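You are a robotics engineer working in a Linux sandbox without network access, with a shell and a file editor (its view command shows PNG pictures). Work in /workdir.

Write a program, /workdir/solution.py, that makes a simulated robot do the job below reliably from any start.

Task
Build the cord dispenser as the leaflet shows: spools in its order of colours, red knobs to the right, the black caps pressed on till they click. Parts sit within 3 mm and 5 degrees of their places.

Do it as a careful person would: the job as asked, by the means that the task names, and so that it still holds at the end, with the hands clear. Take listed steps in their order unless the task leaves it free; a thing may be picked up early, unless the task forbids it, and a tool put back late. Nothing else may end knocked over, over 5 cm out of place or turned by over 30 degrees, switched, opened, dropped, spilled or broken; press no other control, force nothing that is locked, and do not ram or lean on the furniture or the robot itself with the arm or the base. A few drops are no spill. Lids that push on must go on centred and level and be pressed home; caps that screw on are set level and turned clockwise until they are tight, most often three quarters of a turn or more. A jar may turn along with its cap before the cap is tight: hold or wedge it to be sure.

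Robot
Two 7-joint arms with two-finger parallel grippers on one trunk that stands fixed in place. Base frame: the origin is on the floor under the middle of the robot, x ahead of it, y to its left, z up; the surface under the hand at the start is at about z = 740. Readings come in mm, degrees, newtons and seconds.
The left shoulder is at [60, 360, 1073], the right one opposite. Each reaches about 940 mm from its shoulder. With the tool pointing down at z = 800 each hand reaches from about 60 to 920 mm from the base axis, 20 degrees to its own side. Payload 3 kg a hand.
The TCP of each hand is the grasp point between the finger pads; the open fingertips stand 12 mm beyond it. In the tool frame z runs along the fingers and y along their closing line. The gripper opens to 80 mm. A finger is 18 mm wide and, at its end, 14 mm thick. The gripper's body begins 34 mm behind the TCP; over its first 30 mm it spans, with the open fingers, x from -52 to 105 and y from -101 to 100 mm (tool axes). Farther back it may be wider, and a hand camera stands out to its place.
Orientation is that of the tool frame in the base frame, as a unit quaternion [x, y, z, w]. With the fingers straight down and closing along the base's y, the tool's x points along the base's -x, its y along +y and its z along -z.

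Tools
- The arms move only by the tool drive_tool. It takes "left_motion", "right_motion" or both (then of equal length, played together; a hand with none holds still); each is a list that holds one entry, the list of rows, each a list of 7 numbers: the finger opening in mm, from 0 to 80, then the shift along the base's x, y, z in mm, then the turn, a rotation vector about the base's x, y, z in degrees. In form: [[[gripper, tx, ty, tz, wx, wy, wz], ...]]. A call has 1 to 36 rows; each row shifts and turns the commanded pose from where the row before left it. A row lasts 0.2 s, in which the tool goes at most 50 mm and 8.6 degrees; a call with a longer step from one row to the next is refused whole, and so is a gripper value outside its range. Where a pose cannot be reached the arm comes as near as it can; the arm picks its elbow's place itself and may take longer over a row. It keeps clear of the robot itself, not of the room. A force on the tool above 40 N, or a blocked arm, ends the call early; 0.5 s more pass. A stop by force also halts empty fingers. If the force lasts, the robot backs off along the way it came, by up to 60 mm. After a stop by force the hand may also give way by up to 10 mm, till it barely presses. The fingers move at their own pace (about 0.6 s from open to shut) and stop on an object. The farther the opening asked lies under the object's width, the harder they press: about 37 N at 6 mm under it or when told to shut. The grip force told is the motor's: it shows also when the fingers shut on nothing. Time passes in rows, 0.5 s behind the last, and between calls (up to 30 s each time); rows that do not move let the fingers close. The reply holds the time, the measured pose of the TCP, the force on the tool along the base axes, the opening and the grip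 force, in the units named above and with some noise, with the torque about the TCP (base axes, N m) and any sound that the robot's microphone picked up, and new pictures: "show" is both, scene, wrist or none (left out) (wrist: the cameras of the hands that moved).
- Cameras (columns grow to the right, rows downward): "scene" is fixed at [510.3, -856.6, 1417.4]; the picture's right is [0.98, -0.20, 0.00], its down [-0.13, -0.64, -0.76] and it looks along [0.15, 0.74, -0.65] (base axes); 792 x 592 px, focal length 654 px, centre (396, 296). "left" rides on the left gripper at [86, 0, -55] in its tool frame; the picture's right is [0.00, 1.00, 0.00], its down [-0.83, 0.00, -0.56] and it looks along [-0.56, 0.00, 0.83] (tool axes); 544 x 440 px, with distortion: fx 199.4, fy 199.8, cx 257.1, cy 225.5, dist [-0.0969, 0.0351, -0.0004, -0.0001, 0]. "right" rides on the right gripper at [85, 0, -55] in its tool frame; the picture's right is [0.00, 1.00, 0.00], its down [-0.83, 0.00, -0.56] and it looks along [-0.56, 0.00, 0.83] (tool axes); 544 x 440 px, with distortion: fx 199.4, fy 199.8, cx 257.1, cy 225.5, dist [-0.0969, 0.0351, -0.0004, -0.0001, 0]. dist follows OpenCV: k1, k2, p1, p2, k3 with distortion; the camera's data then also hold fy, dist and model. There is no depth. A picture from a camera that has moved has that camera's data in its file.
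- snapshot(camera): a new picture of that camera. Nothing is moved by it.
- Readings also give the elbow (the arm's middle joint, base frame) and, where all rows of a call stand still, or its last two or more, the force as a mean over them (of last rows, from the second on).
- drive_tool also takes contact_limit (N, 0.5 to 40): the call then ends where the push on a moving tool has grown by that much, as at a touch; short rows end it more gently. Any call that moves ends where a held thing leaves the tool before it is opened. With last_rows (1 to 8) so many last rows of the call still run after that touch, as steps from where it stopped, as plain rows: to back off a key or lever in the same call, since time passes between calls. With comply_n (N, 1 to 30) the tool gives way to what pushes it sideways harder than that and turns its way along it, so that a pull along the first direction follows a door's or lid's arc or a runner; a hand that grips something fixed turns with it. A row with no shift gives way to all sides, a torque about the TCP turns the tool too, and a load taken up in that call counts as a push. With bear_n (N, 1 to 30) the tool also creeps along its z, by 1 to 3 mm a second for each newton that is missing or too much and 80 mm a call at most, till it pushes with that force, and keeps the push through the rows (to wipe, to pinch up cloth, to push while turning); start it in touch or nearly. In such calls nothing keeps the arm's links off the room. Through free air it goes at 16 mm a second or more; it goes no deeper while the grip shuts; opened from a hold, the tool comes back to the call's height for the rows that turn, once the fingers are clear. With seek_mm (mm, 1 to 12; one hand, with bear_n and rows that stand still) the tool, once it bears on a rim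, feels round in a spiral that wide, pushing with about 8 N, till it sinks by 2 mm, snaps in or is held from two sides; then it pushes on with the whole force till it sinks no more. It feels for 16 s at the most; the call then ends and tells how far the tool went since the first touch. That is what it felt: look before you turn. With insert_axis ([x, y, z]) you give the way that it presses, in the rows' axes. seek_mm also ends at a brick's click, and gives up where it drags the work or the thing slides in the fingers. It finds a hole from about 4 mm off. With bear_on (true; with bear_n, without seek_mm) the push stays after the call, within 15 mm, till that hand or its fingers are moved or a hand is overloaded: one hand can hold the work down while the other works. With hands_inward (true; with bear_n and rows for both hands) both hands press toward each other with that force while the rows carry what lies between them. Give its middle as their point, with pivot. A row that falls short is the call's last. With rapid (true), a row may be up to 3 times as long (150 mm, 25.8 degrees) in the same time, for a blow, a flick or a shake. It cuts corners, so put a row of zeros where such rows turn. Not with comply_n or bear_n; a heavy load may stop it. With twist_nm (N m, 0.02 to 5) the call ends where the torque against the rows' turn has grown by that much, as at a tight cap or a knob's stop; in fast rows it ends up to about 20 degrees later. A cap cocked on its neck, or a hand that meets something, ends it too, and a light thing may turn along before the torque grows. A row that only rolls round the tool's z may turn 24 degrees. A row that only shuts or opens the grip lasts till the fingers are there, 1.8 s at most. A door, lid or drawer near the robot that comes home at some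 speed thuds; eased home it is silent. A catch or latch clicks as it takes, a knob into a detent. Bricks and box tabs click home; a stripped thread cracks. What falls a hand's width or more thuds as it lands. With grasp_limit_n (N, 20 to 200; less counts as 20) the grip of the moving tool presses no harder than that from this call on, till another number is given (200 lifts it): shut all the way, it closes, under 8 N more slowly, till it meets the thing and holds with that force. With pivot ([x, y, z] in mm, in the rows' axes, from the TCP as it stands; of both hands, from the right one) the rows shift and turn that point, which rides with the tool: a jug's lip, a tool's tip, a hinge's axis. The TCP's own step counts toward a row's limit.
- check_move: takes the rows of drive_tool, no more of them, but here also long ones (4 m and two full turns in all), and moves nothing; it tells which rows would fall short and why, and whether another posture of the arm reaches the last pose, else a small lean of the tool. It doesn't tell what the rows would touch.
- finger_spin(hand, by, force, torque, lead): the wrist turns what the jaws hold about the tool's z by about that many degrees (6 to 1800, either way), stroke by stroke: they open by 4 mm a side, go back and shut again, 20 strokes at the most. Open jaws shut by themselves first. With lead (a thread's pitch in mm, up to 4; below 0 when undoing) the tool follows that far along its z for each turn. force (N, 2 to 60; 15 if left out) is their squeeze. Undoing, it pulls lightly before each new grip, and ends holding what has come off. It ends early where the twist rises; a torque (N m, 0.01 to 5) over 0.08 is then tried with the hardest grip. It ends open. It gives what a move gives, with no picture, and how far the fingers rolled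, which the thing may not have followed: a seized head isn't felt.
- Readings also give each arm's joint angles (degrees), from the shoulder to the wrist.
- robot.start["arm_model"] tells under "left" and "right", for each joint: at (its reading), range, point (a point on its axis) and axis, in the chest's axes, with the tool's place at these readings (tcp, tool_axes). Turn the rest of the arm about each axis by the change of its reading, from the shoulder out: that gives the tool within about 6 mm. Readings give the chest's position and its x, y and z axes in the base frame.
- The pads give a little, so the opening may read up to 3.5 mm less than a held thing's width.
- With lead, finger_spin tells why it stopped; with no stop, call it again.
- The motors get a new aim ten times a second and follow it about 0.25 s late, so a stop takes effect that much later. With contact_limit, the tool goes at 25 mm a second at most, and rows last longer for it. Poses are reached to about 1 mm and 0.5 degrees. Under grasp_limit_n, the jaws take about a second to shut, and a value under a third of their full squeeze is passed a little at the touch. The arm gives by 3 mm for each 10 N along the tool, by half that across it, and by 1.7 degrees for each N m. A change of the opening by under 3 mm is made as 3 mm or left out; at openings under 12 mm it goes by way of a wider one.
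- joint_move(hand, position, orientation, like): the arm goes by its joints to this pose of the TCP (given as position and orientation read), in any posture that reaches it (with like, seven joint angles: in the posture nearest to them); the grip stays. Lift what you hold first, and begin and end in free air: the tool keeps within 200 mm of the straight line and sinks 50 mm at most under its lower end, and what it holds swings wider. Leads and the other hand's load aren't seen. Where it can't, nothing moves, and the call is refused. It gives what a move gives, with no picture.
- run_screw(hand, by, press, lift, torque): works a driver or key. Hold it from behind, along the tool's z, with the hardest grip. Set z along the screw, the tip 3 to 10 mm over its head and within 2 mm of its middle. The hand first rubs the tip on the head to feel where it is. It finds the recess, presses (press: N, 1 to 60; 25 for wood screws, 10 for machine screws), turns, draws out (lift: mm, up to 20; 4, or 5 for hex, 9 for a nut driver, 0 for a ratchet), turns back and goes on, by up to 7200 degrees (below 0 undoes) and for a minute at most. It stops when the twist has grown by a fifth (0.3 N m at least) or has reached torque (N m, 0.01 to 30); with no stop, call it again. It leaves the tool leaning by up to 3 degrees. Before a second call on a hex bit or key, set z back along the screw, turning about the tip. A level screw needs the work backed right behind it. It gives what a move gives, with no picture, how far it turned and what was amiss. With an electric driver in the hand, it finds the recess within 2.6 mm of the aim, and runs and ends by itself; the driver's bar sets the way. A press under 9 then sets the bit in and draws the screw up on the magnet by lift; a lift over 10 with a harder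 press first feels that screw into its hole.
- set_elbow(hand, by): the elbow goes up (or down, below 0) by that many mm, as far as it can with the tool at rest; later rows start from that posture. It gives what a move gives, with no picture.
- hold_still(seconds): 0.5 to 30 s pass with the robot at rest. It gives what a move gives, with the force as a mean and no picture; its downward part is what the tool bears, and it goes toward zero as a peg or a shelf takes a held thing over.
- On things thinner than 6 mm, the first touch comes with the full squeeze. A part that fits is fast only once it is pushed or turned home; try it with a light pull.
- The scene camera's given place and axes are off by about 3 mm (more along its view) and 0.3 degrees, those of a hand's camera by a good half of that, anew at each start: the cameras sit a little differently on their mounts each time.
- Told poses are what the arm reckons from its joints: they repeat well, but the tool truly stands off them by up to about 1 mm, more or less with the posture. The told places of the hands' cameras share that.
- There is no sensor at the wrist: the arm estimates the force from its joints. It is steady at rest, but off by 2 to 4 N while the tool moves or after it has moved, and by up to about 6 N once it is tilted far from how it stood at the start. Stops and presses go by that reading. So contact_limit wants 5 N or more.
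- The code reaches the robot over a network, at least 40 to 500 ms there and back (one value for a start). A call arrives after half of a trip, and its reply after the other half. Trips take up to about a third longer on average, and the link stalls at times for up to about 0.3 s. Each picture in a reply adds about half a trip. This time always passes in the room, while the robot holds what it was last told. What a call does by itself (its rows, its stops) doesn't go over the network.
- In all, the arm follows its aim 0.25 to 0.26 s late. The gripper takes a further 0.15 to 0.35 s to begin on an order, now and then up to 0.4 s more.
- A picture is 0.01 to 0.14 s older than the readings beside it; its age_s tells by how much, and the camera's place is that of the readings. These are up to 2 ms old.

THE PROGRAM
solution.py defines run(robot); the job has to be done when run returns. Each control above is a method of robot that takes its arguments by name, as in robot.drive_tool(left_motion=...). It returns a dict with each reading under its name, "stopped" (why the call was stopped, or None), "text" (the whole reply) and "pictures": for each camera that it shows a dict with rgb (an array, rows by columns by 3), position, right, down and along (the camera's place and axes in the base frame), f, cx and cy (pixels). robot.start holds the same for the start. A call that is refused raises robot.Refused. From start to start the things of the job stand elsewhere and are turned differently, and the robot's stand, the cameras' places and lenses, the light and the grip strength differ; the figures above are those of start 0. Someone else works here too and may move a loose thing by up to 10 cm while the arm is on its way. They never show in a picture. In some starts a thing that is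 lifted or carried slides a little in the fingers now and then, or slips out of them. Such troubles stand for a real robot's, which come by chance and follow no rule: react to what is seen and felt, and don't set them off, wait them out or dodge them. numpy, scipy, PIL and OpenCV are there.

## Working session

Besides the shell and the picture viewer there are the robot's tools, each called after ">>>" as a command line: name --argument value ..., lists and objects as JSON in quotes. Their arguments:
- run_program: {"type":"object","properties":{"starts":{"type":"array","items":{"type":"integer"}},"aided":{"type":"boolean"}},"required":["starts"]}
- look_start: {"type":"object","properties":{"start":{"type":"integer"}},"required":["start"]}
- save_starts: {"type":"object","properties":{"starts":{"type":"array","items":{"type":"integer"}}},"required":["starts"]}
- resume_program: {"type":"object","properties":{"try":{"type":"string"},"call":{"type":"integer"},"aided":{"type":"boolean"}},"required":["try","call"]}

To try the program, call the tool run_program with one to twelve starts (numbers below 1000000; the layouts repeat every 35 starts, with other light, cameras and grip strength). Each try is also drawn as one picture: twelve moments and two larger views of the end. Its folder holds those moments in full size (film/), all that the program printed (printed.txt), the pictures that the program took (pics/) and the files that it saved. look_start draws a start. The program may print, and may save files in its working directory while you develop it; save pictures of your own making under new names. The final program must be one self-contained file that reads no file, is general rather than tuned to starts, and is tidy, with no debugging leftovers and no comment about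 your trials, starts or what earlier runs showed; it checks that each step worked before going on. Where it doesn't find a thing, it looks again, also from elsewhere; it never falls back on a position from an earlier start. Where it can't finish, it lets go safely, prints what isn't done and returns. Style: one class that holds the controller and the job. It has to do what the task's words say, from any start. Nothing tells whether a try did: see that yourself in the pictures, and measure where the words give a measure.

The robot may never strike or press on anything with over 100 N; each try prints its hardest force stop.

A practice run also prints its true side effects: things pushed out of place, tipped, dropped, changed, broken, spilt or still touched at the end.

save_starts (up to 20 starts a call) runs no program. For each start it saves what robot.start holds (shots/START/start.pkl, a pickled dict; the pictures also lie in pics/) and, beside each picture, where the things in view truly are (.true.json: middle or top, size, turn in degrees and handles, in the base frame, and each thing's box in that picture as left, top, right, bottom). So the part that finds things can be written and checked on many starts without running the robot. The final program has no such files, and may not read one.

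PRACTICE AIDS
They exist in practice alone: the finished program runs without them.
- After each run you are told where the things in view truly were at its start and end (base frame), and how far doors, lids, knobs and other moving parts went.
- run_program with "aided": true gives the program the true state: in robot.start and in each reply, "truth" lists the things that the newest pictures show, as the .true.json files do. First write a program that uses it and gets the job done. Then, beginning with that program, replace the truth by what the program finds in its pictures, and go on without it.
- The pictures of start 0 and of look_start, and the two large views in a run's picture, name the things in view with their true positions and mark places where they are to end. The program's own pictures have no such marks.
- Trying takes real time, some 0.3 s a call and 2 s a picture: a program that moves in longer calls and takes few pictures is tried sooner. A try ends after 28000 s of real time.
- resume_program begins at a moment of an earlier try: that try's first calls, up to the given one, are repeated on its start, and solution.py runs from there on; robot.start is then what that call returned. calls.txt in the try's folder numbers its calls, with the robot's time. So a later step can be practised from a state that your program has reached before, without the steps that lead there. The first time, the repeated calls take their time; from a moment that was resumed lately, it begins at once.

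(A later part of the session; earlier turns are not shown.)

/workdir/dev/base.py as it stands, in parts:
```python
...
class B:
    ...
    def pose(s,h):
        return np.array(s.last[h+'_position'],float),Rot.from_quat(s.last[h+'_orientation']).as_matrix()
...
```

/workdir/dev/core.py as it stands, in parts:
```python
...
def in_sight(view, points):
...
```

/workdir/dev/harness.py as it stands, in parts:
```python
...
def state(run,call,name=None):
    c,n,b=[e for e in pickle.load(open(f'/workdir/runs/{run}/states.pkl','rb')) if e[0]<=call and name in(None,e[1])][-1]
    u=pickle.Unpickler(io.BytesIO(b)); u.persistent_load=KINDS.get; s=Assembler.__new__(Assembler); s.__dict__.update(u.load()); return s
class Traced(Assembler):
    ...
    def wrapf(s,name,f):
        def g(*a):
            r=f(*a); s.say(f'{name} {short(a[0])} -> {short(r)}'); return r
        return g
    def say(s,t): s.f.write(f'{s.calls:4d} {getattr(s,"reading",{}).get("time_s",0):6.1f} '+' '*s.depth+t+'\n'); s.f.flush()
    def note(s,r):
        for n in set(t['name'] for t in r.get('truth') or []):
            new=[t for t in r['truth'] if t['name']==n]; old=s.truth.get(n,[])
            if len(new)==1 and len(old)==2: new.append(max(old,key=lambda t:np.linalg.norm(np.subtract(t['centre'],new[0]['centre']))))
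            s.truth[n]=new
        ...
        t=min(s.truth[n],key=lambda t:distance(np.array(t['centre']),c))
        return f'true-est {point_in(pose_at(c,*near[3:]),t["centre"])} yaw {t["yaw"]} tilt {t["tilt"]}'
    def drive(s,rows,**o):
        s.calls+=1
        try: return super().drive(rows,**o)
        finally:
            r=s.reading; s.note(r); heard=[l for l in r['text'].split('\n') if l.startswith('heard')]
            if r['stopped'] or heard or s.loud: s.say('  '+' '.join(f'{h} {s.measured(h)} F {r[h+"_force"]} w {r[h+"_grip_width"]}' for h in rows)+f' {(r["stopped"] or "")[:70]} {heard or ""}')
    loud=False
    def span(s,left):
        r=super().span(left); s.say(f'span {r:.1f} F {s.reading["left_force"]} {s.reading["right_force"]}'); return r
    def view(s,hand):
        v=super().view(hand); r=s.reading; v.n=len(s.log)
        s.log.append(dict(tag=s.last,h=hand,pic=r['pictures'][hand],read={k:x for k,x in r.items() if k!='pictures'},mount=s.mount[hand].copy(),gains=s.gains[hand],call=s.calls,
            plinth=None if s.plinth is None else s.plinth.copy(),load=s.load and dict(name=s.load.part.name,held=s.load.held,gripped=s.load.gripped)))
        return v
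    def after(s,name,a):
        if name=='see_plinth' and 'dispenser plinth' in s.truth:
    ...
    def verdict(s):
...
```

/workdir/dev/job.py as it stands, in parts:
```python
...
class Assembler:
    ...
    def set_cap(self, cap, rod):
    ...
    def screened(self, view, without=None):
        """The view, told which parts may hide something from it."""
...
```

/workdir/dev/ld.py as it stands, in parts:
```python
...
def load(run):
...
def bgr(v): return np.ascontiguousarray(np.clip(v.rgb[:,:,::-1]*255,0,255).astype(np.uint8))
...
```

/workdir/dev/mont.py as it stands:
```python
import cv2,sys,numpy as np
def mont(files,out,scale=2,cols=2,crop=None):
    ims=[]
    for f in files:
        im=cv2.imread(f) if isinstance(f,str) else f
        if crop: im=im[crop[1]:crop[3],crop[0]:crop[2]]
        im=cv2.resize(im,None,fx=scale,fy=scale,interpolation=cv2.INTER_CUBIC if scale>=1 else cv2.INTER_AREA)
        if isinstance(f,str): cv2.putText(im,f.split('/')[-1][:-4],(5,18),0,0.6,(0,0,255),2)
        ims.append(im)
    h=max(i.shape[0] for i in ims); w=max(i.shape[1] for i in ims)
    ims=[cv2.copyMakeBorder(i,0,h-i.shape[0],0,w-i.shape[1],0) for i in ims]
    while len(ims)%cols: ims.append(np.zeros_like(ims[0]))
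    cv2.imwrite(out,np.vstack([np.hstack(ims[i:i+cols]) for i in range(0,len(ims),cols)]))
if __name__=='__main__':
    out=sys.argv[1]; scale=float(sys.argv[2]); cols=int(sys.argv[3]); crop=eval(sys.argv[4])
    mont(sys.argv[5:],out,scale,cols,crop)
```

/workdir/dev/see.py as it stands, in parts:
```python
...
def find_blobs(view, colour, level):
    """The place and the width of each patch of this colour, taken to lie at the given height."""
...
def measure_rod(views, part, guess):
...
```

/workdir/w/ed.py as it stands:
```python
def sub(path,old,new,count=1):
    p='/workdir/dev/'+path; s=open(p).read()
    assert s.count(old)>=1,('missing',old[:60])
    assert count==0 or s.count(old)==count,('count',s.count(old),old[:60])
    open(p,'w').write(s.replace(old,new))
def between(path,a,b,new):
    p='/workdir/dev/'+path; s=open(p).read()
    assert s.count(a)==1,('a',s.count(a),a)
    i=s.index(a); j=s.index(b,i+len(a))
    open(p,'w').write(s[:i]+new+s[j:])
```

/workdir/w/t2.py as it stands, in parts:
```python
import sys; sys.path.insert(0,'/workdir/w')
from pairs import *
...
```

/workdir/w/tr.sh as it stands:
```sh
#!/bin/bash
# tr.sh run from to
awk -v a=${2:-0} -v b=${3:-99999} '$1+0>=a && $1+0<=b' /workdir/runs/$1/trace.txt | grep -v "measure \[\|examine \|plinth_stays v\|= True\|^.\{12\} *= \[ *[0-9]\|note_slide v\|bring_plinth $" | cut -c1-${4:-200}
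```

View /workdir/runs/026_start1/film.png

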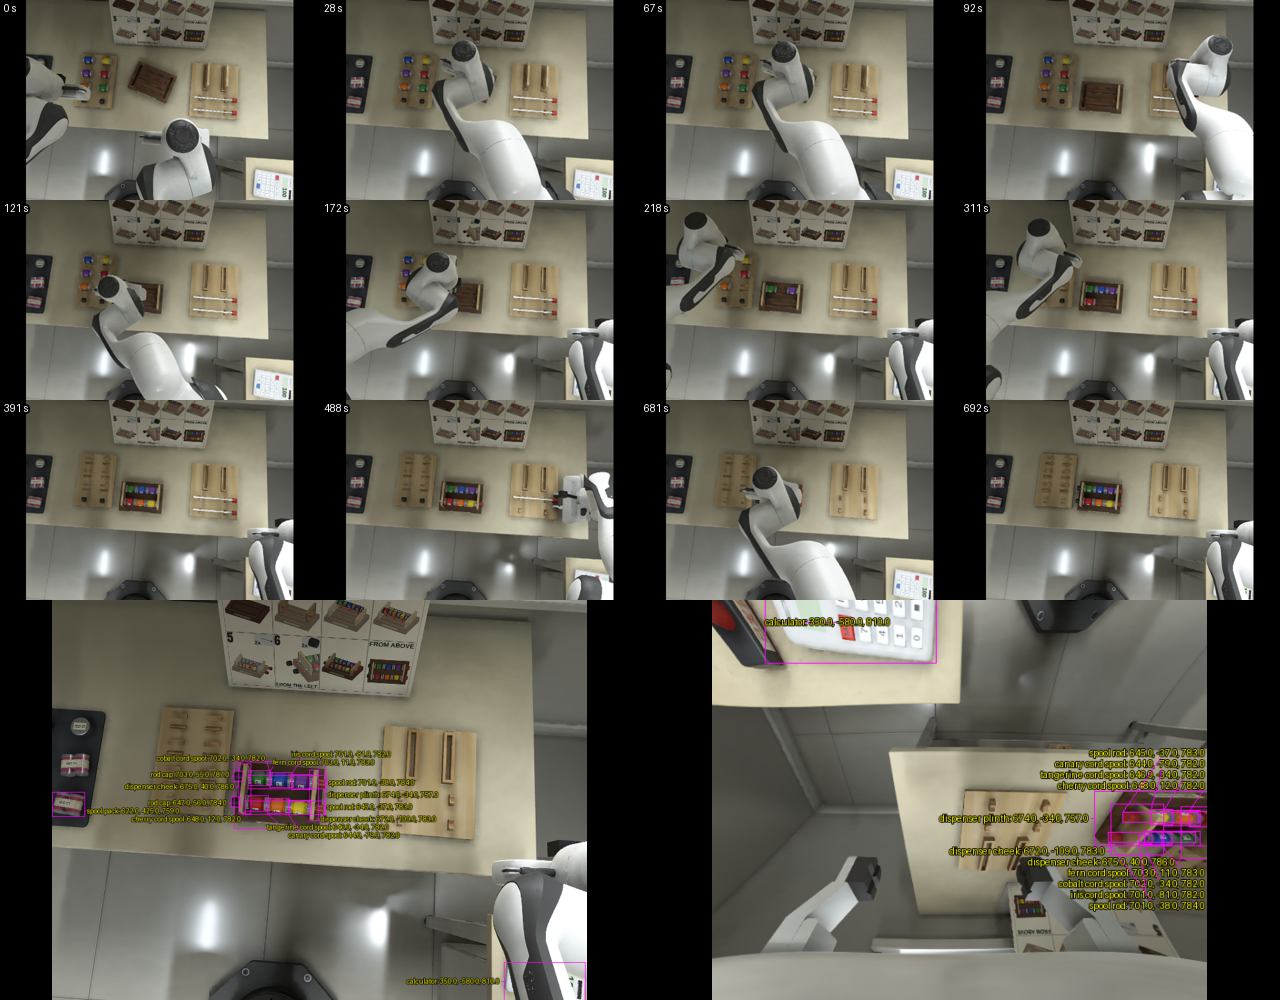

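```bash
cd /workdir; cat >> dev/harness.py <<'E'
def resume(robot,run,call,script,name=None,watch=()):
    """script(s) is run from the state saved at that call; watch: true things to print after each call."""
    old=state(run,call,name); assert old.calls==call,old.calls
    s=Traced.__new__(Traced); s.__dict__.update(old.__dict__)
    s.robot,s.reading,s.f,s.log,s.states,s.depth,s.events=robot,robot.start,open('trace.txt','w'),[],[],0,[]
    job.measure_slide=s.wrapf('measure_slide',job.measure_slide)
    for k in (SPOOL,CAP,ROD,CHEEK): k.measure=s.wrapf('measure',k.measure)
    s.watch=watch
    try: script(s)
    except Exception: s.say(traceback.format_exc()); print('CRASH',traceback.format_exc()[-200:])
    try: v=s.verdict()
    except Exception as e: v=repr(e)
    s.say(f'VERDICT {v} | {s.events}'); print(v[:300],s.events[:6])
    pickle.dump(s.log,open('data.pkl','wb')); pickle.dump(s.states,open('states.pkl','wb'))
E
python - <<'E'
import sys; sys.path.insert(0,'/workdir/w')
from ed import *
sub('harness.py',"""    loud=False
""","""            if s.watch and s.loud:
                q=s.robot.snapshot(camera=list(rows)[0]); s.note(q)
                s.say('     '+' | '.join(f'{t["name"]} {t["centre"]} {t["tilt"]}' for t in q['truth'] if any(w in t['name'] for w in s.watch))+' aim '+str([s.aim[h] for h in rows]))
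    loud=False; watch=()
""")
E
cat > solution.py <<'E'
import sys
sys.path.insert(0,'/workdir/dev')
from harness import *
def script(s):
    s.loud=True
    s.set_cap(s.caps[1],s.rods[1])
def run(robot): resume(robot,'026_start1',235,script,'fetch',('cheek','cap'))
E
sed -n 233,238p runs/026_start1/calls.txt | cut -c1-150; w/tr.sh 026_start3 240 352 210 | sed 's/red \[.*//' | grep -v "locate\|facing\|fetch"
```

```text
233 605.7 s drive_tool
234 608.1 s drive_tool
235 611.1 s drive_tool
236 613.8 s drive_tool
237 617.1 s drive_tool
238 619.1 s drive_tool
 242  715.8   measure_slide v90 -> [[  -1.9    0.1   -7.1 -179.8  -50.     0. ] 0.71]
 242  715.8   =  held-gripped [-0.  -0.1 -0.   0.1 -0.  -0.1] true-est [0.3 0.6 1. ] yaw -180.0 tilt 90
 243  717.7  thread second rod 295.80
 246  731.5   let_go [ 639.7 -258.   781.9   89.3    0.     0. ] [ 88.8  28.   13.9 180.    0.    0. ]
 247  734.6  centre_rod second rod 3.00
 247  734.6   see_plinth right
 250  748.9    = [v91 v92] plinth [ 611.9 -168.8  768.4  -91.2] true-est [ 0.1 -0.2  0.2] 
 252  755.6    =  [ 638.9 -258.4  782.1   88.8    0.     0. ] true-est [ 0.4  0.7 -0.1] yaw 179.0 tilt 90
 252  755.6 set_cap first cap first rod
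 252  755.6  see_plinth left
 255  767.1   = [v95 v96] plinth [ 612.2 -168.3  768.3  -91.2] true-est [-0.2 -0.7  0.2] 
 258  777.7    =  [652.1 -22.8 761.6 -83.7   0.    0. ] true-est [ 1.2 -0.3 -0.6] yaw -176.0 tilt 90
 258  777.7   close_on first cap plan(left [-1.   0.   8.3  0.   0.   0. ] at [652.  -21.8 769.9 -83.7   0.    0. ] cost 1)
 261  784.6    =  w 19.0
 262  786.0   = left
 263  788.7   =  held-gripped [ 0.  0.  0.  0. -0.  0.] true-est [ 0.8 -0.1 -0.6] yaw 178.0 tilt 90
 263  788.7  put_finger right [ 97.3 -28.   13.9]
 266  797.2  slip_on first cap
 268  801.9   span 189.1 F [-2.2, 3.8, 2.6] [0.7, -3.9, 0.9]
 268  801.9   let_go [586.  -78.6 782.2 -91.2   0.    0. ] [-89.2 -28.   13.9   0.    0.    0. ]
 269  805.1  put_finger left [-103.2  -28.    13.9]
 271  810.6  press_home first cap
 272  812.0   span 197.5 F [-0.4, 1.9, 1.2] [0.9, -4.4, 1.5]
 273  813.4   span 197.1 F [-0.7, 7.2, 1.1] [-1.0, -11.4, 1.0]
 274  814.9   span 196.9 F [-1.3, 11.5, 0.6] [-1.2, -15.1, -0.4]
 275  816.3   span 194.8 F [-1.2, 15.3, 0.4] [-1.2, -17.5, 0.0]
 276  817.7   span 194.6 F [-1.0, 19.5, 0.4] [-1.7, -22.9, -0.6]
 277  819.2   span 194.4 F [-0.6, 23.8, 0.2] [0.2, -27.0, -0.3]
 278  820.6   span 194.2 F [-0.5, 30.5, -0.2] [-2.2, -34.1, -1.3]
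 279  821.9     left [589.2 -54.  787.  -90.3  15.8  -0.4] F [-1.1, 5.1, 1.1] w 0.0 right [ 581.7 -274.9  790.2  -92.4  -15.9   -0.1] F [0.3, -5.5, 1.0] w 0.0 stopped in row 3 (left hand): the force on the tool
 279  821.9   span 197.2 F [-1.1, 5.1, 1.1] [0.3, -5.5, 1.0]
 281  825.2   SETBACK the cap has not clicked
 281  825.2 recover 
 283  827.6 set_cap first cap first rod
 283  827.6  see_plinth left
 286  837.5   = [v102 v103] plinth [ 611.9 -165.6  768.3  -91.9] true-est [ 0.1 -0.4 -0.1] 
 286  837.5  put_finger left [-103.2  -28.    13.9]
 289  846.8  put_finger right [ 97.3 -28.   13.9]
 292  855.2  press_home first cap
 293  856.7   span 197.5 F [-2.6, 2.1, -1.5] [-0.1, -5.9, 0.6]
 294  858.1   span 196.8 F [-2.9, 7.6, -1.1] [-1.8, -10.4, 0.9]
 295  859.6   span 196.5 F [-2.1, 11.6, -1.1] [-1.8, -15.1, 0.9]
 296  861.0   span 195.9 F [-2.5, 15.2, -0.9] [-1.5, -18.9, 0.9]
 297  862.5     left [587.1 -52.1 788.9 -91.6  16.5  -0. ] F [-2.2, 21.0, -0.7] w 0.0 right [ 580.  -271.6  790.3  -92.6  -16.7    0.2] F [-1.3, -23.0, 0.8] w 0.0  ['heard: snap']
 297  862.5   span 195.5 F [-2.2, 21.0, -0.7] [-1.3, -23.0, 0.8]
 299  866.4 set_cap second cap second rod
 299  866.4  see_plinth left
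 302  876.4   = [v106 v107] plinth [ 611.8 -164.   768.3  -92.4] true-est [ 0.2 -1.   0.4] 
 305  886.5    =  [649.4  57.8 760.7 -86.1   0.    0. ] true-est [ 0.7 -0.5  0.3] yaw -178.0 tilt 90
 305  886.5   close_on second cap plan(left [-1.   0.   8.3  0.   0.   0. ] at [649.4  58.8 769.  -86.1   0.    0. ] cost 1)
 309  894.8    =  w 18.9
 310  896.3   = left
 311  899.2   =  held-gripped [ 0.  0.  0.  0. -0.  0.] true-est [0.3 0.  0. ] yaw 176.0 tilt 90
 311  899.2  put_finger right [97.3 28.  13.9]
 314  907.9  slip_on second cap
 316  912.6   span 188.5 F [-1.9, 2.6, -0.6] [0.4, -2.2, 1.2]
 316  912.6   let_go [643.4 -76.1 782.2 -92.4   0.    0. ] [-89.2  28.   13.9   0.    0.    0. ]
 317  915.7  put_finger left [-103.2   28.    13.9]
 319  920.1  press_home second cap
 320  921.5   span 197.7 F [-3.3, -0.7, -0.5] [0.1, -4.9, -0.3]
 321  923.0   span 197.1 F [-2.5, 4.6, -0.8] [0.4, -9.5, 0.0]
 322  924.5   span 196.9 F [-2.1, 10.6, -0.6] [-1.9, -13.7, 1.0]
 323  926.0     left [644.9 -52.4 788.4 -92.1  16.8  -0.1] F [-1.5, 15.2, -0.9] w 0.0 right [ 636.2 -272.5  791.7  -92.9  -16.7    0.1] F [-0.6, -16.5, 0.5] w 0.0  ['heard: snap']
 323  926.0   span 196.1 F [-1.5, 15.2, -0.9] [-0.6, -16.5, 0.5]
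 325  929.7 centre_rod first rod
 325  929.7  see_plinth right
 328  942.8   = [v113 v114] plinth [ 611.8 -163.   768.3  -92. ] true-est [ 0.2  0.  -0. ] 
 330  948.7   =  [ 581.  -252.2  782.8   88.     0.     0. ] true-est [ 0.2  0.9 -0.8] yaw 178.0 tilt 90
 330  948.7  close_on first rod plan(right [ -7.   0.   3. 180. -50.   0.] at [ 580.5 -259.2  785.2  -92.   -50.     0. ] cost 59)
 336  965.6   =  w 18.8
 338  970.4  see_plinth right
 340  980.4   = [v117 v118] plinth [ 612.  -163.1  768.4  -92. ] true-est [ 0.   0.1 -0. ] 
 342  987.5   =  [ 580.7 -251.   782.8   88.     0.     0. ] true-est [ 0.1 -0.3 -0.8] yaw 178.0 tilt 90
 342  987.5 centre_rod second rod
 342  987.5  see_plinth right
 344  993.3   = [v121 v122] plinth [ 611.8 -163.1  768.1  -92. ] true-est [ 0.2  0.1 -0. ] 
 346 1000.7   =  [ 637.2 -252.9  782.4   88.     0.     0. ] true-est [ 1.   0.2 -0.4] yaw 178.0 tilt 90
 346 1000.7 recover 
 349 1006.5 dispenser cheek [ 1.6 -0.4  0.3] 0
 349 1006.5 dispenser cheek [-0.5 -0.6  0.3] 0
 349 1006.5 fern cord spool [-0.3 -0.6 -0.3] 1.0
 349 1006.5 cobalt cord spool [1.  0.1 0.7] 0
 349 1006.5 iris cord spool [ 0.4 -0.4 -0.3] 0
 349 1006.5 cherry cord spool [-0.3 -0.6 -0.3] 0
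 349 1006.5 tangerine cord spool [-0.  -0.  -0.3] 0
 349 1006.5 canary cord spool [-0.7 -0.4  0.7] 0
 349 1006.5 spool rod [-0.8  0.1  0.2] 0
 349 1006.5 spool rod [0.2 0.1 0.2] 0
 349 1006.5 rod cap [ 0.2 -0.1  0.2] 0
 349 1006.5 rod cap [ 0.1 -0.1  0.2] 0
 349 1006.5 VERDICT worst 1.6 far 0  | ['281:the cap has not clicked']
```

>>> resume_program --try "026_start1" --call 235 --aided true

```text
start 1: the program ran to its end; ended at 683 s after 61 calls; force stops 0; side effects: none; picture: runs/027_start1/film.png
truly, at the start (base frame, mm): dispenser plinth middle [747.0, -83.0, 757.0], turned -109.0 degrees; dispenser cheek middle [784.0, -320.0, 781.0], turned -91.0 degrees; dispenser cheek middle [782.0, -400.0, 781.0], turned -91.0 degrees; cherry cord spool middle [767.0, 130.0, 765.0], turned 0.0 degrees; tangerine cord spool middle [705.0, 210.0, 765.0], turned 0.0 degrees; canary cord spool middle [829.0, 130.0, 765.0], turned 0.0 degrees; fern cord spool middle [705.0, 130.0, 765.0], turned 0.0 degrees; cobalt cord spool middle [829.0, 210.0, 765.0], turned 0.0 degrees; iris cord spool middle [767.0, 210.0, 765.0], turned 0.0 degrees; spool rod middle [632.0, -358.0, 767.0], turned 179.0 degrees; spool rod middle [687.0, -359.0, 767.0], turned 179.0 degrees; rod cap middle [644.0, 210.0, 761.0], turned 180.0 degrees; rod cap middle [644.0, 130.0, 761.0], turned 180.0 degrees; spool board middle [740.0, 170.0, 749.0], turned -90.0 degrees; spool pack middle [622.0, 425.0, 759.0], turned -95.0 degrees; spool pack middle [710.0, 425.0, 759.0], turned -84.0 degrees
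truly, at the end (base frame, mm): dispenser plinth middle [674.0, -35.0, 757.0], turned -91.0 degrees; dispenser cheek middle [672.0, -109.0, 782.0], turned -91.0 degrees; dispenser cheek middle [676.0, 40.0, 782.0], turned -92.0 degrees; cherry cord spool middle [647.0, 11.0, 782.0], turned 178.0 degrees; tangerine cord spool middle [646.0, -35.0, 783.0], turned 177.0 degrees; canary cord spool middle [644.0, -80.0, 782.0], turned 179.0 degrees; fern cord spool middle [704.0, 10.0, 783.0], turned -1.0 degrees; cobalt cord spool middle [702.0, -37.0, 783.0], turned -1.0 degrees; iris cord spool middle [701.0, -82.0, 782.0], turned -1.0 degrees; spool rod middle [646.0, -38.0, 782.0], turned 178.0 degrees; spool rod middle [702.0, -39.0, 782.0], turned 178.0 degrees; rod cap middle [705.0, 54.0, 782.0], turned 178.0 degrees; rod cap middle [649.0, 55.0, 782.0], turned 178.0 degrees; spool board middle [742.0, 170.0, 749.0], turned -90.0 degrees; rod board middle [728.0, -359.0, 753.0], turned -91.0 degrees; leaflet middle [1022.0, -102.0, 873.0], turned -90.0 degrees
worst 1.7 far 0  []
```

```bash
cd /workdir; w/tr.sh 027_start1 246 262 330 | sed 's/dispenser //g; s/array//g; s/\.0\([],]\)/\1/g; s/  */ /g'; python - <<'E'
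import pickle
d=pickle.load(open('/workdir/runs/027_start1/data.pkl','rb')); print(d[-1]['read']['text'])
E
```

```text
 246 640.5 left [663.3 -11.8 878.7 -67.2 -0.1 -0.2] F [0.6, -1.2, 0.8] w 18.9 
 246 640.5 cheek [671, -112, 782] 0 | cheek [676, 37, 782] 0 | rod cap [663, -13, 870] 90 | rod cap [649, 54, 782] 90 aim [([663.2, -11.6, 878.6, -66.8, 0. , 0. ])]
 247 644.0 left [646.8 -36. 878.4 -1.8 -0.1 -0.1] F [-0.6, -1.6, 0.5] w 18.9 
 247 644.0 cheek [671, -112, 782] 0 | cheek [676, 37, 782] 0 | rod cap [647, -36, 870] 90 | rod cap [649, 54, 782] 90 aim [([646.6, -36. , 878.6, -1.8, 0. , 0. ])]
 247 644.0 = [v6 v7] plinth [674. -36.9 768.2 -91.9] true-est [ 0. -0.1 -0.1] red [-44.8 -28. 14.5 0. ] orange [ 1.1 -28. 14.5 0. ] yellow [ 47.2 -28. 14.5 0. ] green [-44.4 28. 14.5 0. ] blue [ 1.7 28. 14.5 0. ] purple [46.4 28. 14.5 0. ]
 248 650.6 left [706.2 92.7 825.4 -91.8 0.2 -0.2] F [0.1, -0.7, 1.7] w 18.9 
 248 650.6 cheek [671, -112, 782] 0 | cheek [676, 37, 782] 0 | rod cap [706, 92, 817] 90 | rod cap [649, 54, 782] 90 aim [([706.2, 92.2, 825.4, -91.9, 0.2, -0. ])]
 248 650.6 = held-gripped [ 0. 0. 0. 0. -0. 0.] true-est [-0.2 -0.2 -0.1] yaw 175.0 tilt 90
 248 650.6 put_finger right [97.3 28. 13.9]
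 249 654.8 right [ 693.2 -157.3 835. -91.8 -16.9 -0.1] F [1, 0.9, -0.2] w 0.0 
 249 654.8 cheek [671, -112, 782] 0 | cheek [676, 37, 782] 0 | rod cap [706, 91, 817] 90 | rod cap [649, 54, 782] 90 aim [([ 698. , -161.3, 834.1, -91.9, -17. , 0. ])]
 250 656.8 right [ 693.9 -153.6 790. -91.7 -16.8 -0.1] F [0.1, 0, 0.5] w 0.0 
 250 656.8 cheek [671, -112, 782] 0 | cheek [676, 37, 782] 0 | rod cap [706, 91, 817] 90 | rod cap [649, 54, 782] 90 aim [([ 698.1, -157.3, 789.1, -91.9, -17. , -0. ])]
 251 658.7 right [ 693.8 -145.6 790.4 -91.9 -16.8 -0.1] F [0.6, -3.6, -0.5] w 0.0 
 251 658.7 cheek [671, -110, 783] 2 | cheek [676, 38, 782] 0 | rod cap [706, 91, 817] 90 | rod cap [649, 54, 782] 90 aim [([ 698.4, -147.3, 789.1, -91.9, -17. , 0. ])]
 251 658.7 slip_on second cap
 252 661.0 left [705.4 69.1 791.1 -91.8 0.2 -0.2] F [-0.5, -1.2, 1.4] w 18.9 
 252 661.0 cheek [671, -110, 783] 2 | cheek [676, 38, 782] 0 | rod cap [705, 68, 783] 90 | rod cap [649, 54, 782] 90 aim [([705.4, 69.3, 790.4, -91.9, 0.2, -0. ])]
 253 662.3 left [705.6 69.3 790.2 -91.8 0.2 -0.2] F [-0.4, -3.2, 1.3] w 18.9 
 253 662.3 cheek [671, -110, 783] 2 | cheek [676, 38, 782] 0 | rod cap [705, 68, 782] 90 | rod cap [649, 54, 782] 90 aim [([705.5, 69.4, 790. , -91.9, 0.3, 0.1])]
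 254 664.4 left [705.3 55.3 790.2 -91.9 0.1 0.1] F [0.7, 2.6, 2.2] w 18.9 
 254 664.4 cheek [671, -110, 783] 2 | cheek [676, 38, 782] 0 | rod cap [705, 54, 782] 90 | rod cap [649, 54, 782] 90 aim [([704.9, 53.3, 790.4, -91.9, 0.2, -0. ])]
 254 664.4 span 188.0 F [0.7, 2.6, 2.2] [0.8, -3.3, -0.6]
 254 664.4 let_go [704.9 51.3 782.1 -91.9 0. 0. ] [-89.2 28. 13.9 0. 0. 0. ]
 255 667.3 left [704.7 53.6 831.8 -91.9 0.1 0.1] F [-0.5, -0.3, 0.2] w 30.0 
 255 667.3 cheek [671, -110, 783] 2 | cheek [676, 38, 782] 0 | rod cap [705, 55, 782] 92 | rod cap [649, 54, 782] 90 aim [([704.9, 53.3, 832.4, -91.9, 0.2, -0. ])]
 255 667.3 put_finger left [-103.2 28. 13.9]
 256 670.6 left [705.8 87.7 789.1 -92.2 16.9 0.2] F [0.3, -0.8, 0.1] w 0.0 
 256 670.6 cheek [671, -110, 783] 2 | cheek [676, 38, 782] 0 | rod cap [705, 55, 782] 92 | rod cap [649, 55, 782] 90 aim [([706. , 87.5, 789.1, -91.9, 17. , -0. ])]
 257 672.5 left [705.6 77.8 789.2 -92.2 16.9 0.2] F [0.2, -2, -0.1] w 0.0 
 257 672.5 cheek [671, -110, 783] 2 | cheek [676, 38, 782] 0 | rod cap [705, 55, 782] 92 | rod cap [649, 55, 782] 90 aim [([705.7, 77.5, 789.1, -91.9, 17. , -0. ])]
 257 672.5 press_home second cap
 258 673.8 left [706.1 77.1 789.4 -92. 16.9 0.1] F [0.1, 0.6, -1.2] w 0.0 right [ 693.8 -144.2 789.8 -92. -16.7 -0.1] F [-0.1, -4.7, -0.4] w 0.0 
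 258 673.8 cheek [672, -109, 783] 2 | cheek [676, 39, 782] 0 | rod cap [705, 56, 782] 90 | rod cap [649, 55, 782] 90 aim [([705.6, 75. , 789.1, -91.9, 17. , -0. ]), ([ 698.5, -144.8, 789.1, -91.9, -17. , 0. ])]
 258 673.8 span 197.4 F [0.1, 0.6, -1.2] [-0.1, -4.7, -0.4]
 259 675.1 left [706.2 76.9 789.1 -91.9 16.7 0. ] F [0.7, 5.2, 0] w 0.0 right [ 695. -143.9 790.4 -92. -16.6 -0.1] F [-0.7, -7.6, -0.8] w 0.0 
 259 675.1 cheek [672, -109, 783] 2 | cheek [676, 39, 782] 0 | rod cap [705, 55, 782] 91 | rod cap [649, 55, 782] 90 aim [([705.1, 72.5, 788.9, -91.9, 17. , -0. ]), ([ 698.7, -142.3, 789.3, -91.9, -17. , 0. ])]
 259 675.1 span 196.9 F [0.7, 5.2, 0] [-0.7, -7.6, -0.8]
 260 676.4 left [706.3 76.4 788.6 -91.9 16.6 0.1] F [1.1, 8.7, -0.4] w 0.0 right [ 694. -143.9 790.4 -92.3 -16.3 -0.1] F [-0.7, -12.2, -1] w 0.0 
 260 676.4 cheek [672, -109, 783] 2 | cheek [676, 39, 782] 0 | rod cap [705, 55, 782] 91 | rod cap [649, 55, 782] 90 aim [([704.5, 70. , 789. , -91.9, 17. , -0. ]), ([ 697.9, -139.8, 789.1, -91.9, -17. , 0. ])]
 260 676.4 span 196.5 F [1.1, 8.7, -0.4] [-0.7, -12.2, -1]
 261 677.7 left [705.8 76.2 788.9 -91.8 16.4 0.1] F [1.4, 12, -1] w 0.0 right [ 694.8 -143.7 789.5 -92.4 -16.3 -0.2] F [-1, -17.1, -0.6] w 0.0 
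 261 677.7 cheek [672, -109, 783] 2 | cheek [676, 39, 782] 0 | rod cap [705, 55, 782] 92 | rod cap [649, 56, 782] 90 aim [([703.9, 67.6, 789.5, -91.9, 17. , -0. ]), ([ 697.9, -137.3, 788.9, -91.9, -17. , 0. ])]
 261 677.7 span 196.1 F [1.4, 12, -1] [-1, -17.1, -0.6]
 262 679.0 left [706.1 76. 789. -91.6 16.3 0.1] F [0.5, 16.8, -1] w 0.0 right [ 694.4 -142.9 789.6 -92.3 -16.3 -0.2] F [-1.1, -20.3, -0.2] w 0.0 ['heard: snap']
 262 679.0 cheek [672, -108, 783] 2 | cheek [676, 40, 782] 0 | rod cap [705, 55, 782] 91 | rod cap [649, 56, 782] 90 aim [([703.6, 65.1, 789.7, -91.9, 17. , -0. ]), ([ 697.3, -134.7, 789.3, -91.9, -17. , 0. ])]
 262 679.0 span 195.2 F [0.5, 16.8, -1] [-1.1, -20.3, -0.2]
time_s: 654.8
left_position: [705.9, 92.4, 825.6]
left_orientation: [0.718, 0.696, -0.003, 0.0]
left_force: [-0.1, -0.9, 3.0]
left_mean force: [-0.17, -1.22, 2.98]
left_moment: [0.31, 0.14, 0.5]
left_grip_width: 18.9
left_finger_force: 34.4
left_joint angles: [15.6, 44.5, 8.1, 90.1, -7.5, 46.0, -65.1]
left_elbow: [325.9, 272.9, 1240.8]
right_position: [693.2, -157.3, 835.0]
right_orientation: [0.71, 0.688, 0.105, -0.103]
right_force: [1.0, 0.9, -0.2]
right_mean force: [0.37, 1.33, -0.44]
right_moment: [-0.2, 0.02, 0.07]
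right_grip_width: 0.0
right_finger_force: 24.3
right_joint angles: [18.0, 36.8, -2.7, 103.3, 29.2, 38.5, 84.9]
right_elbow: [304.2, -285.1, 1277.0]
right joints allow a turn about the tool's z of: [40.0, -340.0]
chest position: [0.0, 0.1, 1073.0]
chest axes: [[1.0, 0.0, 0.0], [0.0, 1.0, 0.0], [0.0, 0.0, 1.0]]
```

```bash
cd /workdir; cat > w/t1.py <<'E'
import sys; sys.path.insert(0,'/workdir/dev')
from ld import *
from harness import state
d=load('026_start1'); s=state('026_start1',190); s.load=None
rod=s.rods[0]
views=[d[i]['v'] for i in (66,67)]
for v in views: print([(p.round(0),round(w,1)) for p,w in find_blobs(v,'red',782) if w>8], in_sight(v,rod.pose[:3]))
print(measure_rod(views,rod,rod.pose))
print(measure_rod([s.screened(v,rod) for v in views],rod,rod.pose))
cv2.imwrite('w/a.png',np.vstack([np.hstack([bgr(d[i]['v']) for i in r]) for r in ((66,67),(92,93))]))
E
python w/t1.py
```

```text
[(array([1018.,  -84.,  782.]), np.float64(10.2)), (array([648.,  17., 782.]), np.float64(27.5)), (array([ 645., -127.,  782.]), np.float64(18.8))] True
[(array([648.,   9., 782.]), np.float64(32.1))] True
(array([ 644.8, -128.4,  782.4,   89.3,    0. ,    0. ]), 0.0)
(array([ 644.8, -128.4,  782.4,   89.3,    0. ,    0. ]), 0.0)
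```

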